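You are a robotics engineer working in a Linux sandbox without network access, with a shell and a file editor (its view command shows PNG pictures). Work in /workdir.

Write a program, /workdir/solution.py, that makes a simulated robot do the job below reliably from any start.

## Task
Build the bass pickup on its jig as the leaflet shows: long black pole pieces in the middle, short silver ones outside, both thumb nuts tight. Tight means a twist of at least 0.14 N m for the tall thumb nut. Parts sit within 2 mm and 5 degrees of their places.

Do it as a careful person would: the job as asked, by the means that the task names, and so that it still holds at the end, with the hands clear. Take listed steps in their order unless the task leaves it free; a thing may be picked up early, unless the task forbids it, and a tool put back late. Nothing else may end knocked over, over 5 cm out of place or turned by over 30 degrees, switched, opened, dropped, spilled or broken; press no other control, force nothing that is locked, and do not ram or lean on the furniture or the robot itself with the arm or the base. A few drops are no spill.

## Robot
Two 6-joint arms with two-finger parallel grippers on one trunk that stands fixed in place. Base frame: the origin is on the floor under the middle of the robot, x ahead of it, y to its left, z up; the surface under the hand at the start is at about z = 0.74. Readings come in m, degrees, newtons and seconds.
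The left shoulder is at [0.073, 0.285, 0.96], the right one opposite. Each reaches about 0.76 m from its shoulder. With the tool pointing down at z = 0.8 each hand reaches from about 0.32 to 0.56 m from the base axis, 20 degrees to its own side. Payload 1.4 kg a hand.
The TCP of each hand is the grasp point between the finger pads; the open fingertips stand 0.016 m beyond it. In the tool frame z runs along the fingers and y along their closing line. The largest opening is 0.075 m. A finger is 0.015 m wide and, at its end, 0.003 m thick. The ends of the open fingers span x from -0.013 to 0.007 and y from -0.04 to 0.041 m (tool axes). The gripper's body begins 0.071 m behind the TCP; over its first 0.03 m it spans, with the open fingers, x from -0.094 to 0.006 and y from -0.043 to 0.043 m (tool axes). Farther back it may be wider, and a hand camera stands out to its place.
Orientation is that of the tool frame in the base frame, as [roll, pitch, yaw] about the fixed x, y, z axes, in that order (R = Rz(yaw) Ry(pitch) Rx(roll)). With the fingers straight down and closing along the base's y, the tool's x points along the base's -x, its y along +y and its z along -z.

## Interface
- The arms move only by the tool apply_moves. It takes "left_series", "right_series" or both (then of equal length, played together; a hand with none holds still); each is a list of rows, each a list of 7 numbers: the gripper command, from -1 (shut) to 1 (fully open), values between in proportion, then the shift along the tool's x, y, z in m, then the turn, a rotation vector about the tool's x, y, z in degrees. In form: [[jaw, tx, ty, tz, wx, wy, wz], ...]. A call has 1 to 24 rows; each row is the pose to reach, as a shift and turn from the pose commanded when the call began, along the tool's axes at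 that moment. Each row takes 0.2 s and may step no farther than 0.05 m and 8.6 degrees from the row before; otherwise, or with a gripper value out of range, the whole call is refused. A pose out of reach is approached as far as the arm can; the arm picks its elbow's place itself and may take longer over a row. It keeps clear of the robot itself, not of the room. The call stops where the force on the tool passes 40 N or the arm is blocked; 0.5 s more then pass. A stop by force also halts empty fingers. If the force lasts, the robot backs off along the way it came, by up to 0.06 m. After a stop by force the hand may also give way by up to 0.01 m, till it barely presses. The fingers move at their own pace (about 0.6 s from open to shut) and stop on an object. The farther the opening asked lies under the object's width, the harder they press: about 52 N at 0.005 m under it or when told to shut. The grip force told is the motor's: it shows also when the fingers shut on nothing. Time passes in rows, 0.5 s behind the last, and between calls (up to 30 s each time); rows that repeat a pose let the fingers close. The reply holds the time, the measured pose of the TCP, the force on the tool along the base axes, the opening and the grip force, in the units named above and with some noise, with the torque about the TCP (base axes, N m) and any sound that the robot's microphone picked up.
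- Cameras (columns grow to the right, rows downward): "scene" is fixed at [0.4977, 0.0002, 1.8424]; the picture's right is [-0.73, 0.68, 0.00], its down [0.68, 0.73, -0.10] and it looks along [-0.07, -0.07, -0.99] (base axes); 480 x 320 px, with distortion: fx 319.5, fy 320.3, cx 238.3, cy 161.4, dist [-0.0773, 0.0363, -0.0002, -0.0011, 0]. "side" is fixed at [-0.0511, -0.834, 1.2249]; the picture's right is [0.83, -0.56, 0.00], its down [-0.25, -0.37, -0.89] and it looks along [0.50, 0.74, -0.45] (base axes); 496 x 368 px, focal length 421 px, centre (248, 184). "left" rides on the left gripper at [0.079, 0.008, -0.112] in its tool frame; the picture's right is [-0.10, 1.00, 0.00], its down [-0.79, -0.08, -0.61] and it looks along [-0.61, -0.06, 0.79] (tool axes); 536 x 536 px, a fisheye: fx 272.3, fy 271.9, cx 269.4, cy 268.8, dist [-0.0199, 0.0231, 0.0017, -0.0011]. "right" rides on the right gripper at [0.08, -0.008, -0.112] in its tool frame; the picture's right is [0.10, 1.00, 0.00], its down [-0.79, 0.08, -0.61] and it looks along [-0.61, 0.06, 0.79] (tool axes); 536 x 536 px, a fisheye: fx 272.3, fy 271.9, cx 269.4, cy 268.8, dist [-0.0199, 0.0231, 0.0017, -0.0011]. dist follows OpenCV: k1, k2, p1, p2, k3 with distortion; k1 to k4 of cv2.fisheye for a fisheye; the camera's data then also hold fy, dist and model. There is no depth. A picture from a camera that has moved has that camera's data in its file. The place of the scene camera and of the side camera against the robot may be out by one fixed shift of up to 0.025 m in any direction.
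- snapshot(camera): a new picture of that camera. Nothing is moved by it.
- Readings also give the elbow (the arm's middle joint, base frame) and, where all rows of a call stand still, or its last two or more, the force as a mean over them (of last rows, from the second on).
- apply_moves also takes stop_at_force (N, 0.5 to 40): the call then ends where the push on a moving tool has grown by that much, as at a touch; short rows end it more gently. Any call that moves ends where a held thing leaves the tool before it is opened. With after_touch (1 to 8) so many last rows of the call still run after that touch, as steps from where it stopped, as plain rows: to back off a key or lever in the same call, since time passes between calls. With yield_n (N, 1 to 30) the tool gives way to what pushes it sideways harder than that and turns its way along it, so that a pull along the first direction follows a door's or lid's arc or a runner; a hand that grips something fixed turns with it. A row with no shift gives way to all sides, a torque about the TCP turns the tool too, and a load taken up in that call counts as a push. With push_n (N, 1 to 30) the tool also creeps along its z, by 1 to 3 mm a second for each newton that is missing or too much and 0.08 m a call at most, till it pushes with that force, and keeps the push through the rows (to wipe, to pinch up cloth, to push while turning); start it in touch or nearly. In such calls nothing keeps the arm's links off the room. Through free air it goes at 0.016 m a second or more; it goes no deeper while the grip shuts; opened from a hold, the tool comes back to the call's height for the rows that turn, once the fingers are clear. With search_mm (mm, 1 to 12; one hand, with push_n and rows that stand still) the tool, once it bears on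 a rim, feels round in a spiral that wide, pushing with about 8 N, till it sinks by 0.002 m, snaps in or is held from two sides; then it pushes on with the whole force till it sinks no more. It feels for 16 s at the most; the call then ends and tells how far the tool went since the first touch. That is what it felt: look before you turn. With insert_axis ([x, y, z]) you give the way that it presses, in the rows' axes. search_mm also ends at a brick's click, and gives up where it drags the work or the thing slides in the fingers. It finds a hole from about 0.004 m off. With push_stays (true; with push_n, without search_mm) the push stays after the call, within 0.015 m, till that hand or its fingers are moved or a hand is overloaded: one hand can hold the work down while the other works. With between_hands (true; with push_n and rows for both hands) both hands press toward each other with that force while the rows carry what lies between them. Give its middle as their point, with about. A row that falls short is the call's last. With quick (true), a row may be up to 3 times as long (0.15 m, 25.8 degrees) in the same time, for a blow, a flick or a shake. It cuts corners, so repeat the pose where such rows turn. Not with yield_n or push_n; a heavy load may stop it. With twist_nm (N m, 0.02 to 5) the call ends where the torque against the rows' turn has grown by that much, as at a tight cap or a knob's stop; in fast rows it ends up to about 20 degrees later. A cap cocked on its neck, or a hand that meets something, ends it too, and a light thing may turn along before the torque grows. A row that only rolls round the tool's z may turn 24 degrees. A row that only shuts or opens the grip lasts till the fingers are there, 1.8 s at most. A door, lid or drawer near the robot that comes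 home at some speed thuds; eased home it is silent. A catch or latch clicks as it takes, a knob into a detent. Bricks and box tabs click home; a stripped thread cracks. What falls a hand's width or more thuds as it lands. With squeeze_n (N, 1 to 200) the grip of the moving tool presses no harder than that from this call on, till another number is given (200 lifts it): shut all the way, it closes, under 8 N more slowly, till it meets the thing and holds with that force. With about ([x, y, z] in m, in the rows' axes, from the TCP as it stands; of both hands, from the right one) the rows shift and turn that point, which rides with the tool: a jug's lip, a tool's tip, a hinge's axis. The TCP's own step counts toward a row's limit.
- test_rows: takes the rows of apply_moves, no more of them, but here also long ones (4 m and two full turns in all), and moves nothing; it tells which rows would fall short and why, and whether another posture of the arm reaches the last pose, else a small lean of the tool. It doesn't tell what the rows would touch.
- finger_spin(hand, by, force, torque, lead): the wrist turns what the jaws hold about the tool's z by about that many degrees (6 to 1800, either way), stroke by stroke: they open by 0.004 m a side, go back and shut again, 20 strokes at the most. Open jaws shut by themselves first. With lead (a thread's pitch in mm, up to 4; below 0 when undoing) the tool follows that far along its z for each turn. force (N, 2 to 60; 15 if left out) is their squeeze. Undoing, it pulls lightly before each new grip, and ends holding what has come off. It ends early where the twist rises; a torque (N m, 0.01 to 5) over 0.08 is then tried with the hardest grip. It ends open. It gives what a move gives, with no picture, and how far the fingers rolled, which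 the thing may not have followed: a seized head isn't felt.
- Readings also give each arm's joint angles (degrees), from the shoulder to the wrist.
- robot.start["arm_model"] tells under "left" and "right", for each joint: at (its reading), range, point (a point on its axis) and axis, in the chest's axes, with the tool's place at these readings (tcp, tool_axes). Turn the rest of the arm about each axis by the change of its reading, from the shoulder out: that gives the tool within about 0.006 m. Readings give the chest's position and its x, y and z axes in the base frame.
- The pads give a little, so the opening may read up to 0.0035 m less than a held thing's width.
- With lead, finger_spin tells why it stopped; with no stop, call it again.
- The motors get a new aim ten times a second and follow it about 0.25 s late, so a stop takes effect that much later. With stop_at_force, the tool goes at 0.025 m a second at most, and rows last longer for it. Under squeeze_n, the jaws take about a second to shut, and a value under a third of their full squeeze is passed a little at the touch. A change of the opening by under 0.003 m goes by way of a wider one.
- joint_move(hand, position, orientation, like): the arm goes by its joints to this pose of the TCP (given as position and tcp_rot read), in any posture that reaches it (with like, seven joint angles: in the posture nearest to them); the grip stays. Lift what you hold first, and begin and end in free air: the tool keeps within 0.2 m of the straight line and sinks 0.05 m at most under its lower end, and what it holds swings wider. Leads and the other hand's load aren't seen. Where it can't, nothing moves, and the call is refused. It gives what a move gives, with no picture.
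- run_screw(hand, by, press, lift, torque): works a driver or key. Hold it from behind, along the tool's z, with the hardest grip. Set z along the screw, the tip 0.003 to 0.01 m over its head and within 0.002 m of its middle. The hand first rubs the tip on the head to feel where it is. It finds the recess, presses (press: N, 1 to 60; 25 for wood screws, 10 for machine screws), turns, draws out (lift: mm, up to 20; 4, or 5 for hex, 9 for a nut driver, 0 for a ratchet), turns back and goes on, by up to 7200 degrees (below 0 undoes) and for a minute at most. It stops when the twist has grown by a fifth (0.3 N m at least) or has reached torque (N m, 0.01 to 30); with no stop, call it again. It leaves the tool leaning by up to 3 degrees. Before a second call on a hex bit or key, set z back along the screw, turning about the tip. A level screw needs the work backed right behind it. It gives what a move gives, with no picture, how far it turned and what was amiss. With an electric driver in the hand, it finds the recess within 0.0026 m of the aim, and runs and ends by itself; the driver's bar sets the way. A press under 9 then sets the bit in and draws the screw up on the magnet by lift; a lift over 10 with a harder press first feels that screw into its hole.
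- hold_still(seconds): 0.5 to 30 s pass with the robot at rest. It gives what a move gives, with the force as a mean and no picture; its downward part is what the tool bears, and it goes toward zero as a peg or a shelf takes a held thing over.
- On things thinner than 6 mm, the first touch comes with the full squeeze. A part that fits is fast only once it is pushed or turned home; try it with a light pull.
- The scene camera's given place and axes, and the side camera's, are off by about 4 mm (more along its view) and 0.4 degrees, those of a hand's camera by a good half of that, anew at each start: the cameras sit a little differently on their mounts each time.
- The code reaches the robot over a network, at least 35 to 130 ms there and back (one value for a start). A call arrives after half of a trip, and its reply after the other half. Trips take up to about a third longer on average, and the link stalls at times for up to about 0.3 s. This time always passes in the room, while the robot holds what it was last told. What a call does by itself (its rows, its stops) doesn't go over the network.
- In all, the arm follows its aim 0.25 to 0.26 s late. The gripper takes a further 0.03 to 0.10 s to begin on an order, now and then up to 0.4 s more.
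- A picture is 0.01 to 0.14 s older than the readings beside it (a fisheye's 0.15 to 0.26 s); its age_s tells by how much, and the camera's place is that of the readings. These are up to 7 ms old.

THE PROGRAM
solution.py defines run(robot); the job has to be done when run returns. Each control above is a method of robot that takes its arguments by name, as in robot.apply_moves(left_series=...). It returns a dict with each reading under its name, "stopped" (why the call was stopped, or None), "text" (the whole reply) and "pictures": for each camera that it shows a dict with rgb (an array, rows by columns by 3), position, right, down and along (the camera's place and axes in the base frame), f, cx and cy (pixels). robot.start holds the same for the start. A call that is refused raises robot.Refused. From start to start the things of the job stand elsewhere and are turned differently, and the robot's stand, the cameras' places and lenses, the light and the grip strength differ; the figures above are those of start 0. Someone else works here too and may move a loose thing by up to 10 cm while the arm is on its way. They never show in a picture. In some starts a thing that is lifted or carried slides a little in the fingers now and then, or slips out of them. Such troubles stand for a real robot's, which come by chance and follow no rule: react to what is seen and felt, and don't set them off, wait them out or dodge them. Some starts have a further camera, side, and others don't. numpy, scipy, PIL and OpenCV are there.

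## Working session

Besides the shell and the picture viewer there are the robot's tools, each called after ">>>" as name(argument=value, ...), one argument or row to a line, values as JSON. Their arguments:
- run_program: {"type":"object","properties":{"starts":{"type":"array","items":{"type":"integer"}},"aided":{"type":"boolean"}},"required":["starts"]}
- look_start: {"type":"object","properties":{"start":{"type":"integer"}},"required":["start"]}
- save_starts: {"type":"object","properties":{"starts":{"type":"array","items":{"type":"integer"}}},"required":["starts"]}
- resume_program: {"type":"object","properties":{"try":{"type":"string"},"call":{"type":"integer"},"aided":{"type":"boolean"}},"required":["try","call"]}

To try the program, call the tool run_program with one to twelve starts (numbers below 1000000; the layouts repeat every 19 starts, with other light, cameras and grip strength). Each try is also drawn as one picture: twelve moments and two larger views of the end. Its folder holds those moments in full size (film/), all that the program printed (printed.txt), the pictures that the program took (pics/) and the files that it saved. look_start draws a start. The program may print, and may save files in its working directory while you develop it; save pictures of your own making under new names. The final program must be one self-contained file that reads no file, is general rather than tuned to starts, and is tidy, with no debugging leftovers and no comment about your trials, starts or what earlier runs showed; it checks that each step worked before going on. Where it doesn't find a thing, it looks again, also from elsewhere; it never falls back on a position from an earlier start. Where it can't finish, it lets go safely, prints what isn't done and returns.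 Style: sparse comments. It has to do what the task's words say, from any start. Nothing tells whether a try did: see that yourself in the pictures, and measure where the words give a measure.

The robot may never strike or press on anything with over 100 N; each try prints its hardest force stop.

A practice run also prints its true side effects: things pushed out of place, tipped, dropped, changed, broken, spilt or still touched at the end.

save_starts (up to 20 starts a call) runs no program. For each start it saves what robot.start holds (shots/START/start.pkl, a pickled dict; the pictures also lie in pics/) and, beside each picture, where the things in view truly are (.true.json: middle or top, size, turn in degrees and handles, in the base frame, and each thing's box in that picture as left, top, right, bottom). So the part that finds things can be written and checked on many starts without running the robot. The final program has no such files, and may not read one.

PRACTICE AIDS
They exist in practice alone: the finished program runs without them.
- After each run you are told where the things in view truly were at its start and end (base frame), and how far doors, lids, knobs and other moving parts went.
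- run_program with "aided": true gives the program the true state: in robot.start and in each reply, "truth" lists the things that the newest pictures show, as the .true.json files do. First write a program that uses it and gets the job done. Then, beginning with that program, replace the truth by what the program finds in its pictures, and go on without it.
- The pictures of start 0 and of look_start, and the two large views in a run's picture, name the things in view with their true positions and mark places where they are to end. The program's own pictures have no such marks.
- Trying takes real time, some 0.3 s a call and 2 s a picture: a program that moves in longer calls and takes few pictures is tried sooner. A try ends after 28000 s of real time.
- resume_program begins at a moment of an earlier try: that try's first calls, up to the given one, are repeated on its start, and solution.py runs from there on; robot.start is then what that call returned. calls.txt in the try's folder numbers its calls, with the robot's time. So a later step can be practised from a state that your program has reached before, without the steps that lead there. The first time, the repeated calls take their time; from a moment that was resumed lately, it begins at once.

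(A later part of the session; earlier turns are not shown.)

```bash
cd /workdir; cat src/i_job.py
```

```text
# ---------------------------------------------------------------- the job

# Where a part sits on the plate (the plate and the nuts on the jig). Then, in mm: how high over that it first meets its
# guides, how far it sinks to be on them, under which height it may be let go, and to which it is lowered. Then how well
# it is aimed, in mm and degrees.
Seat = collections.namedtuple("Seat", "kind T entry bite free low aim twist")
SEATS = ([Seat("plate", place(z=JIG_TOP), STUD_TOP - JIG_TOP, 1.8, 4, 0, 0.55, 0.3)]
         + [Seat("spacer", place(x, 0, PLATE_TOP, 90), PIN_TOP - PLATE_TOP, 1.8, 4, 0, 0.5, 1) for x in (39.5, -39.5)]
         + [Seat("bar", place(z=PLATE_TOP), 3.4, 1.6, 1.8, 0, 0.45, 0.6)]
         + [Seat("coil", place(0, y, 7.6), PIN_TOP - 7.6, 1.8, 3, 0, 0.55, 0.5) for y in (-16, 16)]
         + [Seat("long pole", place(*p, PLATE_TOP), 18.6, 1.8, 9, 4.5, 0.6, 9) for p in INNER]
         + [Seat("short pole", place(*p, PLATE_TOP), 18.6, 1.8, 10, 6.5, 0.6, 9) for p in OUTER]
         + [Seat("shell", place(z=PLATE_TOP), 17.5, 1.8, 3, 0, 0.6, 0.35)]
         + [Seat("nut", place(*p, JIG_TOP + 5.6), STUD_TOP - JIG_TOP - 5.6, 1.8, 7.8, 5.5, 0.6, 9) for p in STUDS])
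ASIDE = [(0, 0)] * 3 + [(1.2, 0), (-1.2, 0), (0, 1.2), (0, -1.2), (0, 0), (1.3, 1.3), (-1.3, -1.3), (1.3, -1.3), (-1.3, 1.3)]
SHOULDER_JOINT = np.eye(6)[1]
THREAD = 0.8
TIGHT = 0.22


class Job(Bench):

    # ---- taking and laying down

    def look_at(self, arm, thing, tipped=False):
        """A picture of a loose part and of what stands near it. Gives how well the part was seen."""
        view = arm.view()
        for mark in self.world.all("jig", "tray", "rack"):
            if norm(mark.centre - thing.centre) < 0.14:
                quality = self.world.observe(view, mark, *[SLID] * (mark is not self.jig))
                if mark is thing.parent and quality < 0.25 and not thing.fresh:
                    self.lose(mark, mark.centre)
                    raise Mishap("the " + mark.kind + " is not where it was")
        slacks = [] if thing.parent and thing.kind in ROUND else [level_cov(thing.T, 4, 0.2, 0.2, 5)]
        return self.world.observe(view, thing, *slacks, *[TIPPED] * bool(tipped and thing.kind in LEANING), least=0.22, gain=0.1)

    def approach(self, thing, grip):
        """Brings the open fingers round the part, watching it on the way down."""
        arm, style = grip.arm, grip.hold.style
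        planned, best = thing.T, 0.0 if thing.fresh else 0.5

        def tool(height):
            return raised(off_table(thing.T @ grip.hold.G)[0], height)

        def watch(first=False):
            nonlocal best
            quality = self.look_at(arm, thing, first or tilt_of(thing.T) > 3)
            if quality < 0.4 * best - 0.02:
                self.lose(thing, thing.centre)
                raise Mishap("the " + thing.kind + " is not where it was")
            if (np.abs(untwist(inv(planned) @ thing.T)) > 10 * UNITS).any():
                raise Mishap("the " + thing.kind + " has moved")
            best = quality

        self.arrive(arm, self.over(arm, tool(55), 0), opening=0.075)
        watch(True)
        arm.line(tool(max(12, thing.shape.high[2] / MM - style.tip + 9)), opening=min(grip.opening + 0.012, 0.075))
        watch()
        across = 1.3 if grip.opening - style.width * MM > 0.008 else 0.8
        arm.settle(tool((arm.T[2, 3] - tool(0)[2, 3]) / MM), (2 * across, 2 * across, 4, 2, 2, 2), 2)
        arm.line(tool(3), step=10, opening=grip.opening)
        along = 1.0 if thing.kind in ROUND or thing.kind == "plate" else 2.0
        for attempt in range(4):
            watch()
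            miss = np.abs(arm.miss(tool(0))[0])
            if attempt and (miss < np.array([along, across, 0.9, 1.2, 1.2, 1.3]) * (1 + 0.35 * attempt)).all():
                break
            arm.settle(tool(0), (along, across, 0.8, 1, 1, 1))
        trace("grasp", arm.miss(tool(0))[0])

    def pick(self, thing, grip):
        arm, hold = grip.arm, grip.hold
        thing.put(thing.pose @ grip.like, 0.0, thing.parent)
        self.approach(thing, grip)
        self.emptied.append(thing.centre)
        holder, thing.fresh = thing.parent, False
        arm.play([arm.sent] * 5, 0.0)
        trace("width", arm.width * 1e3)
        if not self.fits(arm, hold):
            arm.grip(grip.opening)
            arm.rise(35)
            self.world.refuted.append((thing.kind, thing.centre))
            self.lose(thing, thing.centre)
            raise Mishap("the fingers missed the " + thing.kind)
        self.attach(arm, thing, hold)
        arm.rise()
        if holder:
            holder.loosen(spread(1.5, 0, 0, 1.5))
        self.check_held(arm, arm.view(), *self.slides(arm))

    @staticmethod
    def fits(arm, hold):
        return max(hold.style.width - 4.5, 0.7) < arm.width / MM < hold.style.width + 3

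    def attach(self, arm, thing, hold):
        """The closing fingers have drawn the part to their middle."""
        thing.put(thing.pose, 0.0, arm)
        arm.held, arm.hold = thing, hold
        pinch = hold.G @ frame(hold.pad)
        A = adjoint(pinch)
        thing.loosen(A @ sigmas(0.4, 2, 0.3, 2, 1, 0.1 if thing.kind in ROUND else 2) @ A.T)
        self.world.assume(arm.pose.inv() @ thing.pose @ pinch, frame(hold.pad), sigmas(99, 0.25, 99, 0.5, 99, 0.5))

    def check_held(self, arm, view, *slips):
        """Follows the part if it has slipped about the pads in one of these ways."""
        thing = arm.held
        if not self.fits(arm, arm.hold):
            raise Mishap("the " + thing.kind + " has left the fingers")
        A = adjoint(inv(thing.local) @ frame(arm.hold.pad))
        return self.world.observe(view, thing, *[A @ slip @ A.T for slip in slips], least=0.3, gain=0.13)

    @staticmethod
    def slides(arm):
        """A carried part may slide down between the pads and swing about them."""
        slip, down = sigmas(0.7, 0.1, 0.7, 0.3, 5, 0.3), arm.T[2, :3] * [1, 0, 1] * 2.5 * MM
        slip[:3, :3] += np.outer(down, down)
        return slip, slip * 6

    def release(self, arm, opening):
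        thing = arm.held
        arm.grip(opening)
        thing.put(thing.pose, spread(0.5, 0.5, 0.5, 0.5))
        arm.held = None
        arm.rise()
        return thing

    def lay_down(self, grip, T):
        arm, thing = grip.arm, grip.arm.held
        self.arrive(arm, raised(T, 30) @ inv(thing.local))
        self.check_held(arm, self.with_jig(arm.view()), *self.slides(arm))
        arm.line(raised(T, 5) @ inv(thing.local), step=12)
        arm.settle(raised(T, 3) @ inv(thing.local), (3, 3, 2, 1.2, 1.2, 4))
        arm.line(raised(T, -3) @ inv(thing.local), step=6)
        self.release(arm, grip.opening)
        thing.put(known(levelled(thing.T, TABLE)), spread(2.5, 0.2, 0.2, 2))
        self.look_at(arm, thing)

    def rake(self, thing, grip, pull, T):
        arm = grip.arm
        self.approach(thing, grip)
        start = thing.T @ grip.hold.G
        thing.put(known(T), spread(9, 0.2, 0.2, 14))
        way = np.linspace(0, 1, int(norm(pull) / 0.003))
        arm.play(arm.led([shifted(start, pull * s - UP * 3 * MM * min(1, 4 * s)) for s in way], 0.85))
        trace("raked", arm.miss(shifted(start, pull))[0])
        arm.rise()
        arm.rise(opening=0.075)
        if self.look_at(arm, thing) < 0.35:
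            self.lose(thing, thing.centre)

    # ---- setting a part in its seat

    def base(self, seat):
        return self.jig if seat.kind in ("plate", "nut") else self.world.all("plate")[0]

    def look_at_seat(self, arm, seat, *slips):
        view = arm.view()
        self.world.observe(view, self.jig)
        kinds = {"bar": "spacer", "coil": "spacer", "nut": "shell"}.get(seat.kind, "coil")
        for thing in self.world.all(kinds, "plate" if seat.kind != "nut" else None):
            if thing.seat:
                self.world.observe(view, thing)
        if arm.held:
            self.check_held(arm, view, *slips)
        return view

    def offset(self, arm, seat, goal):
        """The held part's pose against its seat in the seat's axes, and how each joint changes that."""
        part = arm.held
        D = inv(self.base(seat).T @ goal) @ part.T
        return untwist(D) / UNITS, np.kron(np.eye(2), D[:3, :3]) @ adjoint(inv(part.local)) @ arm.J / UNITS[:, None]

    def guided(self, arm, seat, goal):
        """Whether the held part has gone onto its guides."""
        x = self.offset(arm, seat, goal)[0]
        rise = abs(x[4]) * DEG * arm.held.shape.high[0] / MM / 2
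        return x[2] + rise < seat.entry - seat.bite and norm(x[:2]) < 2.8

    def aim(self, arm, seat, goal, aside):
        """Nudges the part over its seat, to where lowering the shoulder alone will bring it onto its guides."""
        tolerance = np.array([seat.aim, seat.aim, 2.4, 1.2, 0.9, seat.twist])
        for attempt in range(10):
            self.look_at_seat(arm, seat, *self.slides(arm))
            x, J = self.offset(arm, seat, goal)
            x[2] -= seat.entry
            onto = np.eye(6) - np.outer(J[:, 1], np.eye(6)[2]) / J[2, 1]
            onto[2] = np.eye(6)[2]
            miss = (np.r_[aside, 4.5, 0, 0, 0] - onto @ x) / tolerance
            trace("aim", x, miss)
            if self.guided(arm, seat, goal) or (np.abs(miss) < 1 + np.array([1, 1, 2, 2, 2, 1]) * 0.12 * (attempt + 1)).all():
                break
            arm.nudge(arm.best_nudge(miss, onto @ J / tolerance[:, None]))

    def tap(self, arm, seat, goal):
        """Lowers the shoulder. Tells whether the part went onto its guides."""
        x, J = self.offset(arm, seat, goal)
        start = arm.q + SHOULDER_JOINT * arm.friction[0, 1]
        down = start + SHOULDER_JOINT * max(0, x[2] - seat.entry + 4) / -J[2, 1]
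        arm.play([*np.linspace(start, down, 4)[1:], down, down])
        for more in (0.35, 0.7):
            if self.offset(arm, seat, goal)[0][2] > seat.entry - seat.bite - 0.8:
                arm.play([down + SHOULDER_JOINT * more] * 3)
        self.look_at_seat(arm, seat, sigmas(0.1, 0.1, 0.1, 0.1, 3, 0.1))
        trace("tap", self.offset(arm, seat, goal)[0] - np.eye(6)[2] * seat.entry, self.guided(arm, seat, goal))
        return self.guided(arm, seat, goal)

    def lower(self, arm, seat, goal):
        """Down the guides. Tells whether the part may be let go."""
        for deeper in (1.5, 4, 7):
            arm.line(self.tool_for(arm, seat, goal, seat.low - deeper), step=5)
            trace("lowered", self.offset(arm, seat, goal)[0])
            if self.offset(arm, seat, goal)[0][2] < seat.free:
                break
        if "pole" not in seat.kind:
            return True
        self.look_at_seat(arm, seat, sigmas(0.2, 0.1, 0.2, 0.1, 12, 0.1))
        x = self.offset(arm, seat, goal)[0]
        trace("down", x)
        return x[2] < seat.entry - 5 and norm(x[:2]) < 3.5 and norm(x[3:5]) < 8

    def feel_depth(self, arm, seat, goal):
        """A round part that does not sink stands on the rim, and that tells how far it is from the camera."""
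        part = arm.held
        if part.kind in ROUND and abs(self.offset(arm, seat, goal)[0][2] - seat.entry) < 8:
            part.loosen(along_sight(part, inv(arm.mount.T) @ part.T, 3))
            self.world.assume((self.base(seat).pose @ goal).inv() @ part.pose, place(z=seat.entry), sigmas(99, 99, 0.5, 99, 99, 99))

    def tool_for(self, arm, seat, goal, height):
        return raised(self.base(seat).T @ goal, height) @ inv(arm.held.local)

    def insert(self, arm, seat, goal):
        self.arrive(arm, self.tool_for(arm, seat, goal, seat.entry + 24))
        self.look_at_seat(arm, seat, *self.slides(arm))
        arm.line(self.tool_for(arm, seat, goal, seat.entry + 7), step=10)
        for aside in ASIDE:
            self.aim(arm, seat, goal, aside)
            if self.tap(arm, seat, goal) and self.lower(arm, seat, goal):
                return
            self.feel_depth(arm, seat, goal)
            x, J = self.offset(arm, seat, goal)
            arm.nudge(SHOULDER_JOINT * max(5, seat.entry + 5 - x[2]) / J[2, 1])
        raise Mishap("the " + seat.kind + " does not go into its seat")

    def sits(self, thing, seat, goal, views):
        """Whether the pictures show the part in its seat rather than near it."""
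        base, qualities = self.base(seat), []
        for cov in (spread(0.5, 0.3, 0.2, min(seat.twist, 0.8)), spread(2.5, 4, 4, 3)):
            with self.world.supposing():
                thing.put(base.pose @ goal, cov, base)
                qualities.append(np.mean([self.world.observe(view, thing, least=0.2) for view in views]))
                moved = (apply(inv(base.T @ goal) @ thing.T, thing.shape.rims[:, :3]) - thing.shape.rims[:, :3]) / MM
        astray = np.abs(moved).max() > 2.8 and moved[:, 2].min() > -1.5
        trace("sits", thing.kind, np.array(qualities), moved.min(0), moved.max(0))
        return qualities[0] > (max(0.25, qualities[1] - 0.12) if astray else 0.2)

    def confirm(self, arm, thing, seat, goal):
        base = self.base(seat)
        views = [self.look_at_seat(arm, seat)]
        if not self.sits(thing, seat, goal, views):
            views = self.views_of(apply(base.T @ goal, thing.shape.middle), 0.17)
            if not self.sits(thing, seat, goal, views):
                thing.put(base.pose @ goal, spread(3, 5, 6, 4))
                quality = np.mean([self.world.observe(view, thing, spread(8, 8, 15, 15), least=0.3) for view in views])
                thing.fresh = True
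                if quality < 0.35:
                    self.lose(thing, thing.centre)
                raise Mishap("the " + seat.kind + " is not in its seat")
        thing.put(base.pose @ goal, spread(0.4, 0.2, 0.1, min(seat.twist, 0.8)), base)
        self.world.observe(views[-1], thing)
        thing.seat = seat

    # ---- the nuts

    def stroke_range(self, arm, seat, hold, now):
        """The yaws about now between which the hand can turn the nut."""
        yaws = now + np.arange(-150, 151, 7.5)
        tools = np.array([[raised(self.jig.T @ seat.T @ place(yaw=yaw), h) @ hold.G for yaw in yaws] for h in (0, 8)])
        margin = arm.margin(tools).min(0)
        low = high = len(yaws) // 2
        while high - low < 18:
            ahead, behind = margin[low - 1], margin[high + 1]
            if max(ahead, behind) < 3:
                break
            low, high = (low - 1, high) if ahead > behind else (low, high + 1)
        return yaws[low], yaws[high]

    def wind(self, arm, tool, start, end, **options):
        """Turns the held nut clockwise. Gives the reason if the robot stopped."""
        yaws = np.linspace(start, end, int((start - end) / 7.5) + 2)
        rows = arm.led([tool(yaw, -2) for yaw in yaws], 0.6)
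        stopped = arm.send(rows, 0.0, **options)
        trace("wind", stopped and stopped[:60], "lag", rows[-1] - arm.q, arm.reply[arm.name + "_moment"][2], self.torque(arm), arm.width * 1e3)
        return stopped

    @staticmethod
    def torque(arm):
        """The twist that the held nut bears about its axis."""
        lever = arm.T[:3, :3] @ arm.hold.pad
        return (arm.reply[arm.name + "_moment"] - np.cross(lever, arm.reply[arm.name + "_force"]))[2]

    def tighten(self, arm, tool, start):
        """Turns on in small steps while the twist rises. Tells whether the nut is tight."""
        felt = []
        for yaw in start - np.arange(0, 48, 3):
            if self.wind(arm, tool, yaw, yaw - 3):
                return False
            felt.append(self.torque(arm))
            if len(felt) > 2 and felt[-1] > TIGHT + 0.08 and felt[-2] > TIGHT:
                return True
            if len(felt) > 8 and max(felt[-3:]) < 0.14:
                return False
        return sorted(felt)[-4] > TIGHT

    def screw(self, arm, nut, seat, goal):
        hold, height = arm.hold, seat.entry - 3

        def tool(yaw, above=0.0):
            return raised(self.jig.T @ seat.T @ place(yaw=yaw), height + above) @ hold.G

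        def heading():
            return low + wrap(yaw_of(inv(self.jig.T @ seat.T) @ arm.T @ inv(hold.G)) - low - 60) + 60

        low, high = self.stroke_range(arm, seat, hold, yaw_of(inv(seat.T) @ goal))
        trace("strokes", low, high)
        stiff, tight = False, 0
        for stroke in range(70):
            start, gripped = heading(), self.fits(arm, hold)
            if gripped and stiff:
                stiff = self.tighten(arm, tool, start)
                tight += stiff
            elif gripped:
                stiff = bool(self.wind(arm, tool, start, min(low, start - 3), twist_nm=TIGHT))
            height = max(0.0, height - THREAD * (start - heading()) / 360)
            trace("turned", start - heading(), height, gripped, stiff, tight)
            arm.play([arm.angles(tool(heading(), 1))] * 4, 0.036)
            arm.held = None
            arm.go(*[tool(yaw, 1) for yaw in np.linspace(heading(), high, 10)[1:]])
            if stroke % 3 == 0 or stiff or not gripped:
                nut.put(self.jig.pose @ seat.T @ place(z=height), spread(0.3, 1.5 if stroke else 2.5, 0.7, 0.1), self.jig)
                quality = self.world.observe(self.look_at_seat(arm, seat), nut)
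                seen = (inv(seat.T) @ nut.local)[2, 3] / MM
                height += 0.6 * (seen - height)
                trace("nut", quality, seen)
                if quality < 0.25 and (stroke == 0 or not gripped):
                    break
            if tight >= (1 if height < 2 else 2):
                arm.rise(35)
                nut.seat = seat
                return
            arm.settle(tool(high, 0.0), (1.5, 1.5, 1.2, 3, 3, 9), 3)
            arm.play([arm.sent] * 4, 0.0)
        arm.grip(0.036)
        arm.rise(35)
        self.lose(nut, nut.centre)
        raise Mishap("the nut does not go down its stud")

    # ---- the whole

    def choose(self, seat, planners):
        """A part for the seat and a way for it, with the place where it is laid down if it needs a new grip."""
        goal, options = raised(self.base(seat).T @ seat.T, seat.low), []
        for thing, planner in planners:
            way = planner.direct(thing.T, goal)
            if way:
                options.append((way.cost, thing, way, None))
        for thing, planner in planners:
            staged = min([option[0] for option in options] + [9]) > 4.5 and planner.staged(thing.T, goal)
            if staged:
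                options.append((staged[0] + 2.5, thing, *staged[1:]))
        return min(options, key=lambda option: option[0], default=(np.inf, None, None, None))

    def advance(self, seat):
        """Brings a part into the seat, or to a better place for that."""
        planners = [(thing, Planner(self.world, self.arms, thing)) for thing in self.find(seat.kind)]
        cost, thing, way, via = self.choose(seat, planners)
        for far, planner in planners if cost > 11 and seat.kind in RAKED else ():
            raked = planner.raked(far.T)
            if raked and (not way or raked[0].cost < way.take.cost - 1):
                trace("rake", far, raked[0].arm, raked[0].cost, raked[1] * 1e3, raked[2][:2, 3] * 1e3, yaw_of(raked[2]))
                return self.rake(far, *raked)
        if not way:
            self.lose(planners[0][0], planners[0][0].centre)
            raise Mishap("no " + seat.kind + " can be taken")
        trace("way", thing, way.take, way.put, via is not None and (via[:2, 3], yaw_of(via)))
        self.pick(thing, way.take)
        if via is not None:
            return self.lay_down(way.put, via @ way.put.like)
        arm, goal = way.put.arm, seat.T @ way.put.like
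        self.insert(arm, seat, goal)
        if seat.kind == "nut":
            return self.screw(arm, thing, seat, goal)
        self.release(arm, way.put.opening)
        self.confirm(arm, thing, seat, goal)

    def recover(self):
        """Leaves both hands empty and above the things."""
        for arm in self.arms:
            if arm.held and not self.fits(arm, arm.hold):
                self.lose(arm.held, arm.T[:3, 3])
                arm.held = None
            if arm.T[2, 3] < TRAVEL - 0.02:
                arm.rise()
            if arm.held:
                planner = Planner(self.world, [arm], arm.held)
                places, cost = planner.free_places()
                grip = Grip(0, arm, arm.hold, None, min(arm.width + 0.012, 0.075))
                places = (places[:, None] @ planner.likes).reshape(-1, 4, 4)
                cost = np.repeat(cost, len(planner.likes)) + effort(arm, places @ arm.hold.G)
                self.lay_down(grip, places[np.argmin(cost + 3 * np.linalg.norm(places[:, :3, 3] - arm.T[:3, 3], axis=1))])

    def filled(self, seat):
        return any(thing.seat is seat for thing in self.world.things)

    def fill(self, seat):
        for attempt in range(12):
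            try:
                self.recover()
                self.advance(seat)
            except Mishap as mishap:
                print("trying again:", mishap)
                trace("MISHAP", mishap)
                for arm in self.arms:
                    arm.troubles.append((arm.ideal(arm.T), 1))
            if self.filled(seat):
                return
        raise Failure("the " + seat.kind + " could not be put in")

    def leave(self):
        """Puts down what the hands hold and takes them out of the way."""
        for attempt in range(3):
            with contextlib.suppress(Mishap):
                self.recover()
        for arm in self.arms:
            with contextlib.suppress(Mishap):
                arm.grip(0.075 if arm.held else arm.opening)
                self.park(arm)


def run(robot):
    job = Job(robot)
    try:
        job.survey()
        for seat in SEATS:
            job.fill(seat)
    except (Failure, Mishap) as failure:
        print("giving up:", failure)
    job.leave()
    left = [seat.kind for seat in SEATS if not job.filled(seat)]
    print("not done: " + ", ".join(left) if left else "the pickup is built and both nuts are tight")
```

```bash
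cd /workdir/dev; for f in hp.py b6.py ov2.py brief.sh ed.py p14.py s11.py; do echo "=== $f"; cat $f; done
```

```text
=== hp.py
# data set of held poles from a run
from rep import *
import re
from base import loadpic,grid,save
def ck(run,call):
    c=max(n for n in [int(f[-8:-4]) for f in glob.glob('/workdir/runs/%s/ck/*.pkl'%run)] if n<=call)
    return restore(None,run,c)[0]
def picks(run,kinds=('long pole','short pole')):
    L=open('/workdir/runs/%s/dbg.txt'%run).read().split('\n');out=[]
    for i,l in enumerate(L):
        m=re.match(r' *(\d+) way ([a-z ]+)\(.*?,([\d.]+)\) <(\w+) w\S+ p(\S+) ',l)
        if not m or m[2] not in kinds or float(m[3])>10: continue
        d=dict(run=run,kind=m[2],arm=m[4],pitch=int(m[5]),pics=[],call=int(m[1]),tap=None,notes=[]);on=False
        for l in L[i+1:]:
            if ' way ' in l or 'MISHAP' in l: break
            if ' tap ' in l: d['tap']='True' in l;break
            if ' grasp ' in l: d['miss']=np.array(l.split('[')[1].split(']')[0].split(),float)
            if ' width ' in l: d['width']=float(l.split()[-1]);on=True
            k=re.search(r'see (\d+) ',l)
            if k and on and 'pole' in l: d['pics'].append(int(k[1]));d['notes'].append(l.split()[-1])
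        if d['pics']: out.append(d)
    return out
def setup(d):
    job=ck(d['run'],d['call']);arm=[a for a in job.arms if a.name==d['arm']][0];arm.width=d['width']*MM
    hold=[h for h in holds(d['kind']) if abs(np.arcsin(-h.G[2,0])/DEG-d['pitch'])<1][0]
    x=d['miss']*UNITS;R=hold.G[:3,:3];A=np.array([[1,0,0],[0,1,0],[0,0,1.]])
    G=frame(hold.G[:3,3]-x[:3]*[1,0,1],turn(-x[3:]*[0,1,0])@R)
    return arm,hold,inv(G)
import functools
@functools.cache
def picmap(run):
    calls=[int(l.split()[0]) for l in open('/workdir/runs/%s/calls.txt'%run) if 'snapshot' in l and l.split()[0].isdigit()]
    files=sorted([f for f in glob.glob('/workdir/runs/%s/pics/*.png'%run) if '/000_' not in f],key=lambda f:int(f.split('/')[-1].split('_')[0]))
    return dict(zip(calls,files))
def picture(d,arm,c): return arm.view(loadpic(picmap(d['run'])[c]))
RUNS=['023_start%d'%s for s in (1,3,4,5,7,9,10,11,12,14,16)]
def crop(v,ms,text,k=7,box=None):
    uv=v.lens(apply(ms[0].pose,ms[0].outline.p));c=(uv.min(0)+uv.max(0))/2;x0,y0=int(c[0])-22,int(c[1])-32
    im=cv2.resize((255*(v.rgb[y0:y0+64,x0:x0+44]/255)**.6).astype(np.uint8),None,fx=k,fy=k,interpolation=cv2.INTER_CUBIC)
    for m,col in zip(ms,((0,255,0),(0,200,255))):
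        for (u,vv),w in zip(v.lens(apply(m.pose,m.outline.p)),getattr(m.outline,'weight',np.zeros(999))):
            cv2.circle(im,(int(((u-x0+.5)*k-.5)*16),int(((vv-y0+.5)*k-.5)*16)),14,col if w>.3 else (255,0,0),-1,cv2.LINE_AA,4)
    cv2.putText(im,text,(4,14),0,.45,(255,255,0),1,cv2.LINE_AA);return im
=== b6.py
from hp import *
rows=[]
def patch(view,world,T,pts,skip):
    cam=inv(view.camera().T);p=apply(cam@T,pts);keep=view.within(view.lens(p))
    for sh,U in view.screens+[(t.shape,cam@t.T) for t in world.things if t.seat and 'pole' in t.kind and t is not skip]:
        keep&=~sh.blocks(apply(inv(U),p),inv(U)[:3,3],0.8*MM)
    return view.sample(view.lens(p)[None])[0][keep]
ring=np.array([(r*np.cos(a),r*np.sin(a),0) for r in (1.5,3) for a in np.arange(8)*np.pi/4])*MM
for run in RUNS:
    pm=picmap(run)
    for f in sorted(glob.glob('/workdir/runs/%s/ck/*.pkl'%run)):
        c=int(f[-8:-4]);job,i=restore(None,run,c)
        if not 6<=i<=14: continue
        k=max(n for n in pm if n<=c);arm=[a for a in job.arms if a.name in pm[k]][0];v=arm.view(loadpic(pm[k]));P=job.world.all('plate')[0].T
        top=np.vstack([patch(v,job.world,P,np.array([(x,y+dy,20.2) for x in (-19,0,19) for dy in (-6,6)])*MM,None) for y in (16,-16)])
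        ref=np.median(top,0)+5
        for j in range(6,14):
            s=SEATS[j];own=[t for t in job.world.things if t.seat is s];T=P@s.T;eye=apply(inv(T),v.camera().T[:3,3]);slant=np.arctan2(norm(eye[:2]),eye[2]-.0186)/DEG
            a=patch(v,job.world,T,ring+UP*.0186,own[0] if own else None);b=patch(v,job.world,T,ring+UP*SHAPES[s.kind].high[2],own[0] if own else None)
            if len(a)<8 or len(b)<8: continue
            ra,rb=np.log((np.median(a,0).clip(0)+5)/ref),np.log((np.median(b,0).clip(0)+5)/ref)
            rows.append((int(run[9:]),c,j,(1 if j<10 else 2)*bool(own),j==i-1,slant,ra.mean(),ra[0]-ra[2],rb.mean(),rb[0]-rb[2]))
R=np.array(rows,float);pickle.dump(R,open('/tmp/b6.pkl','wb'))
im=np.full((600,1500,3),255,np.uint8)
for k,(xi,yi,x0,x1) in enumerate(((5,7,0,80),(6,7,-1.5,1.5),(8,9,-1.5,1.5))):
    for g in np.arange(-.5,2.1,.5): cv2.line(im,(k*500,int(480-g*220)),(k*500+480,int(480-g*220)),(220,220,220) if g else (150,150,150))
    for g in np.linspace(x0,x1,9 if k==0 else 7): cv2.line(im,(int(k*500+(g-x0)/(x1-x0)*480),0),(int(k*500+(g-x0)/(x1-x0)*480),600),(220,220,220))
    for r in R: cv2.circle(im,(int(k*500+(r[xi]-x0)/(x1-x0)*480),int(480-r[yi]*220)),3,((255,120,0),(0,0,0),(0,120,255))[int(r[3])],-1 if r[4] or not r[3] else 1)
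save('../v/a.png',im)
for r in R:
    if r[3] and r[7]>.45 or not r[3] and r[7]<.6: print(r.round(2))
=== ov2.py
# python3 ov2.py RUN:call,call RUN:call ... [-z zoom] [-b box] [-c cols] [-n]
import sys,pickle,glob,cv2,numpy as np,os
from base import grid,save
a=sys.argv[1:];k=3;box=(215,165,325,295);marks=True;cols=5;pre='023_start'
while '-z' in a:i=a.index('-z');k=float(a[i+1]);del a[i:i+2]
while '-c' in a:i=a.index('-c');cols=int(a[i+1]);del a[i:i+2]
while '-r' in a:i=a.index('-r');pre=a[i+1]+'_start';del a[i:i+2]
while '-b' in a:i=a.index('-b');box=list(map(int,a[i+1].split(',')));del a[i:i+2]
if '-n' in a:a.remove('-n');marks=False
if os.path.exists('../v/a.png'): os.remove('../v/a.png')
ims=[]
for item in a:
  s,cs=item.split(':');run='/workdir/runs/'+pre+s
  calls=[int(l.split()[0]) for l in open(run+'/calls.txt') if 'snapshot' in l and l.split()[0].isdigit()]
  files=sorted([f for f in glob.glob(run+'/pics/*.png') if '/000_' not in f],key=lambda f:int(f.split('/')[-1].split('_')[0]));pm=dict(zip(calls,files))
  for c in cs.split(','):
    c=max(n for n in calls if n<=int(c));im=cv2.imread(pm[c])[...,::-1];f=f'{run}/ov/{c:04d}.pkl'
    L=pickle.load(open(f,'rb'))[0] if os.path.exists(f) else []
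    x0,y0,x1,y1=box
    im=cv2.resize((255*(im[y0:y1,x0:x1]/255)**.7).astype(np.uint8),None,fx=k,fy=k,interpolation=cv2.INTER_CUBIC)
    for kind,p,w,q in L if marks else []:
        for (u,v),ww in zip(p,w): cv2.circle(im,(int(((u-x0+.5)*k-.5)*16),int(((v-y0+.5)*k-.5)*16)),9,(0,255,0) if ww>.3 else (255,0,0),-1,cv2.LINE_AA,4)
    cv2.putText(im,f'{s}:{c} '+' '.join('%s%.2f'%(l[0][:2],l[3]) for l in L[-3:]),(4,14),0,.45,(255,255,0),1,cv2.LINE_AA);ims.append(im)
save('../v/a.png',grid(ims,min(cols,len(ims))))
=== brief.sh
#!/bin/bash
awk '/ aim /{n++;last=$0;next} / see |checkpoint/{next} {if(n){print substr(last,1,110) "  n=" n;n=0}; print substr($0,1,170)}' /workdir/runs/$1*/dbg.txt
=== ed.py
def sub(f,a,b,n=1):
    f=f if '/' in f else '/workdir/src/'+f
    s=open(f).read(); assert s.count(a)>=1,(f,a); open(f,'w').write(s.replace(a,b) if n==0 else s.replace(a,b,n))
def between(f,a,b,new):
    f=f if '/' in f else '/workdir/src/'+f
    s=open(f).read(); i=s.index(a); j=s.index(b,i+1) if b else len(s); open(f,'w').write(s[:i]+new+s[j:])
=== p14.py
from pl import *
import time
for s in map(int,sys.argv[1:]):
    job=load(s);out=[]
    for t in list(job.world.things):
        if t.kind not in ('coil','shell','bar'): continue
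        seat=[x for x in SEATS if x.kind==t.kind][0]
        goal=job.jig.T@(place(z=20)@seat.T)
        P=Planner(job.world,job.arms,t);way=P.direct(t.T,goal)
        if way and way.cost<4.5: continue
        st=P.staged(t.T,goal)
        print(s,t,'direct',way and (round(way.cost,1),way.take),'staged',st and (round(st[0],1),st[1].take))
        if not st or st[1].take.cost>3:
            t0=time.time();r=P.raked(t.T)
            if r:
                g=P.grips(r[2],False,2);g=g and min(g,key=lambda g:g.cost+g.hold.style.cost)
                print('     rake %.1fs'%(time.time()-t0),r[0].arm,round(float(r[0].cost),1),r[0].arm.ideal(t.T@r[0].hold.G).round(0),'pull',(r[1]*1e3).round(0),'to',(r[2][:2,3]*1e3).round(0),round(yaw_of(r[2])),g)
            else: print('     no rake')
=== s11.py
import s1
from s1 import *
def survey(run,s):
    job,views=calibrated(s,run);s1.VERB=True;t0=time.time()
    F=Finder(job.world,views);F.search_leaflet();F.search_all()
    s1.VERB=False
    TR=[t for t in truths(run+'_start%d'%s) if t['name'] in KINDS]
    for t in pickle.load(open('/workdir/runs/%s_start%d/start.pkl'%(run,s),'rb'))['truth']:
        if t['name'] not in KINDS: continue
        k=KINDS[t['name']];c=[x for x in job.world.all(k)];d=min([norm(x.centre-t['centre']) for x in c]+[9])
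        if d>.004: print('TRUTH',s,k,t['centre'],t['tilt'],round(d*1e3,1),[(round(q,2),(p*1e3).round()) for q,kk,p in sorted(F.doubts,key=lambda d:-d[0]) if kk==k][:3])
    for x in job.world.things:
        if x.kind in LOOKS and min([norm(x.centre-t['centre']) for t in TR if KINDS[t['name']]==x.kind]+[9])>.006: print('FALSE',s,x)
    print('COUNT',s,{k:F.missing(k) for k in LOOKS if F.missing(k)},round(time.time()-t0))
for s in sys.argv[2:]: survey(sys.argv[1],int(s))
```

```bash
cd /workdir/dev; cat fake.py; cat base.py; cat pl.py | head -40; ls /workdir/runs | tr '\n' ' '; df -h /workdir | tail -1
```

```text
# offline smoke test with a perfect robot that sees nothing
import pickle,os,sys,numpy as np
s=int(sys.argv[1]);os.makedirs(f'/tmp/fake_start{s}',exist_ok=True);os.chdir(f'/tmp/fake_start{s}');os.system('rm -rf dbg.txt ck ov')
G={'__name__':'sol'};exec(open('/workdir/solution.py').read(),G);globals().update({k:v for k,v in G.items() if not k.startswith('__')})
class R:
    class Refused(Exception):pass
    def __init__(s,n):
        s.start=pickle.load(open(f'/workdir/shots/{n%19}/start.pkl','rb'));s.T={h:read_pose(s.start,h) for h in SIDE};s.w={h:.075 for h in SIDE};s.t=0;s.winds=0;s.pics=0;s.calls=0;s.q={h:inverse(SIDE[h],s.T[h]) for h in SIDE};s.c=dict(s.q)
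    def apply_moves(s,**k):
        stopped=None;s.calls+=1
        for h in SIDE:
            rows=k.get(h+'_series')
            if not rows:continue
            assert len(rows)<=24;prev=np.eye(4)
            for r in rows:
                T=twist(np.r_[r[1:4],np.array(r[4:])*DEG]);d=untwist(inv(prev)@T);prev=T
                s.follow(h,s.T[h]@T,2)
                assert k.get('quick') or norm(d[:3])<=.05 and norm(d[3:])<=8.6*DEG,(d,rows)
            s.follow(h,s.T[h]@T,6);s.T[h]=s.T[h]@T;w=.0375*(1+rows[-1][0]);s.w[h]=max(w,s.hold[h]);s.t+=.2*len(rows)+.6
            if 'twist_nm' in k:
                s.winds+=1
                if s.winds>18: stopped='twist';s.T[h]=forward(SIDE[h],s.q[h])[0];s.c[h]=s.q[h]
        r={'stopped':stopped,'text':'time_s: 1','time_s':s.t}
        for h in SIDE:
            M=forward(SIDE[h],s.q[h])[0];r[h+'_position']=M[:3,3];r[h+'_tcp_rot']=Rotation.from_matrix(M[:3,:3]).as_euler('xyz',degrees=True);r[h+'_gripper_width']=s.w[h]
            r[h+'_joint angles']=np.insert(s.q[h],2,0);r[h+'_force']=[0,0,0];r[h+'_moment']=[0,0,.35*(s.winds>18)]
        return r
    def follow(s,h,T,n):
        g=inverse(SIDE[h],T)
        for _ in range(n): s.c[h]=s.c[h]+(g-s.c[h])*.6;s.q[h]=np.clip(s.q[h],s.c[h]-FRICTION*.85,s.c[h]+FRICTION*.85)
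    def joint_move(s,hand,position,orientation,like):
        s.T[hand]=frame(position,Rotation.from_euler("xyz",orientation,degrees=True).as_matrix());return s.apply_moves()
    def snapshot(s,camera):
        p=dict(s.start['pictures'][camera]);s.pics+=1
        if camera in SIDE:p['rgb']=p['rgb']*0+100
        return {'pictures':{camera:p},'truth':[]}
def survey(job):
    for kind,T in pickle.load(open('/workdir/dev/lay/%d.pkl'%(s%19),'rb')): job.world.add(kind,known(T),spread(.1,.1,.1,.1))
    job.jig=job.world.all('jig')[0]
    for arm in job.arms[::-1]: job.park(arm)
    for arm in job.arms:
        for yaw, distance in ((25, 0.36), (60, 0.33), (0, 0.33)): job.view_from(arm, (0.47, -0.05 * arm.side), yaw * arm.side, 0, distance)
        for spot, yaw, pitch, distance in TOUR:
            job.view_from(arm, np.array(spot) * [1, -arm.side] if spot else job.jig.centre, -yaw * arm.side, pitch, distance)
Job.survey=survey;World.observe=lambda *a,**k:0.7
_pick=Job.pick
def pick(job,thing,grip): r.hold[grip.arm.name]=grip.hold.style.width*MM;r.winds=0;_pick(job,thing,grip)
Job.pick=pick
r=R(s);r.hold={h:0 for h in SIDE};G['run'](r);print(s,'time',round(r.t),'calls',r.calls,'pics',r.pics)
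import numpy as np, cv2, json, pickle, glob
from scipy.spatial.transform import Rotation as Rot
np.set_printoptions(precision=4,suppress=True,linewidth=160)
def loadpic(f):
    c=json.load(open(f.replace('.png','.json'))); c['rgb']=cv2.imread(f)[...,::-1].copy(); return c
def camT(c):
    R=np.array([c['right'],c['down'],c['along']],float).T
    u,_,vt=np.linalg.svd(R); T=np.eye(4);T[:3,:3]=u@vt;T[:3,3]=c['position'];return T
def projc(c,P):
    x,y,z=P[...,0],P[...,1],P[...,2]
    fx=c['f'];fy=c.get('fy',fx);d=c.get('dist',[0]*5)
    if c.get('model')=='fisheye':
        r=np.hypot(x,y)+1e-12; th=np.arctan2(r,z); t2=th*th
        k=th*(1+t2*(d[0]+t2*(d[1]+t2*(d[2]+t2*d[3]))))/r
        u,v=x*k,y*k
    else:
        a,b=x/z,y/z;r2=a*a+b*b;k=1+r2*(d[0]+r2*(d[1]+r2*d[4]))
        u=a*k+2*d[2]*a*b+d[3]*(r2+2*a*a);v=b*k+d[2]*(r2+2*b*b)+2*d[3]*a*b
    return np.stack([fx*u+c['cx'],fy*v+c['cy']],-1)
def proj(c,P,T=None):
    T=camT(c) if T is None else T
    return projc(c,(np.asarray(P,float)-T[:3,3])@T[:3,:3])
def ortho(c,z,x0,x1,y0,y1,res,T=None):
    xs=np.arange(x1,x0,-res);ys=np.arange(y1,y0,-res)
    X,Y=np.meshgrid(xs,ys,indexing='ij');uv=proj(c,np.stack([X,Y,X*0+z],-1),T).astype(np.float32)
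    return cv2.remap(c['rgb'],uv[...,0],uv[...,1],cv2.INTER_CUBIC)
def save(f,im): cv2.imwrite(f,np.ascontiguousarray(im[...,::-1]))
def grid(ims,cols):
    h=max(i.shape[0] for i in ims); w=max(i.shape[1] for i in ims)
    rows=(len(ims)+cols-1)//cols
    M=np.zeros((rows*h,cols*w,3),np.uint8)
    for k,i in enumerate(ims): M[k//cols*h:k//cols*h+i.shape[0],k%cols*w:k%cols*w+i.shape[1]]=i
    return M
import pickle,os,sys,numpy as np
os.makedirs('/tmp/fake_start0',exist_ok=True);os.chdir('/tmp/fake_start0')
G={'__name__':'sol'};exec(open('/workdir/solution.py').read(),G);globals().update({k:v for k,v in G.items() if not k.startswith('__')})
class R:
    def __init__(s,n): s.start=pickle.load(open(f'/workdir/shots/{n%19}/start.pkl','rb'))
def load(s):
    job=Job(R(s))
    for kind,T in pickle.load(open('/workdir/dev/lay/%d.pkl'%(s%19),'rb')): job.world.add(kind,known(T),spread(.1,.1,.1,.1))
    job.jig=job.world.all('jig')[0];return job
002_start1 003_start0 004_start0 005_start0 006_start0 007_start10 007_start4 007_start6 008_start10 009_start10 009_start4 009_start6 010_start10 010_start4 010_start6 011_start4 011_start6 012_start10 012_start4 012_start6 013_start0 013_start1 013_start10 013_start15 013_start16 013_start17 013_start2 013_start3 013_start5 013_start7 013_start8 013_start9 014_start13 014_start15 014_start20 014_start25 014_start39 014_start41 014_start6 014_start7 014_start9 015_start0 015_start13 015_start17 015_start2 015_start3 015_start6 016_start0 016_start3 016_start6 017_start3 018_start6 019_start3 019_start6 020_start3 021_start0 021_start13 021_start15 021_start17 021_start2 021_start3 021_start6 021_start8 022_start0 022_start10 022_start11 022_start12 022_start14 022_start16 022_start18 022_start3 022_start4 022_start7 022_start8 022_start9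 023_start1 023_start10 023_start11 023_start12 023_start14 023_start16 023_start3 023_start4 023_start5 023_start7 023_start8 023_start9 /dev/vda        252G  6.5G   75G   8% /
```

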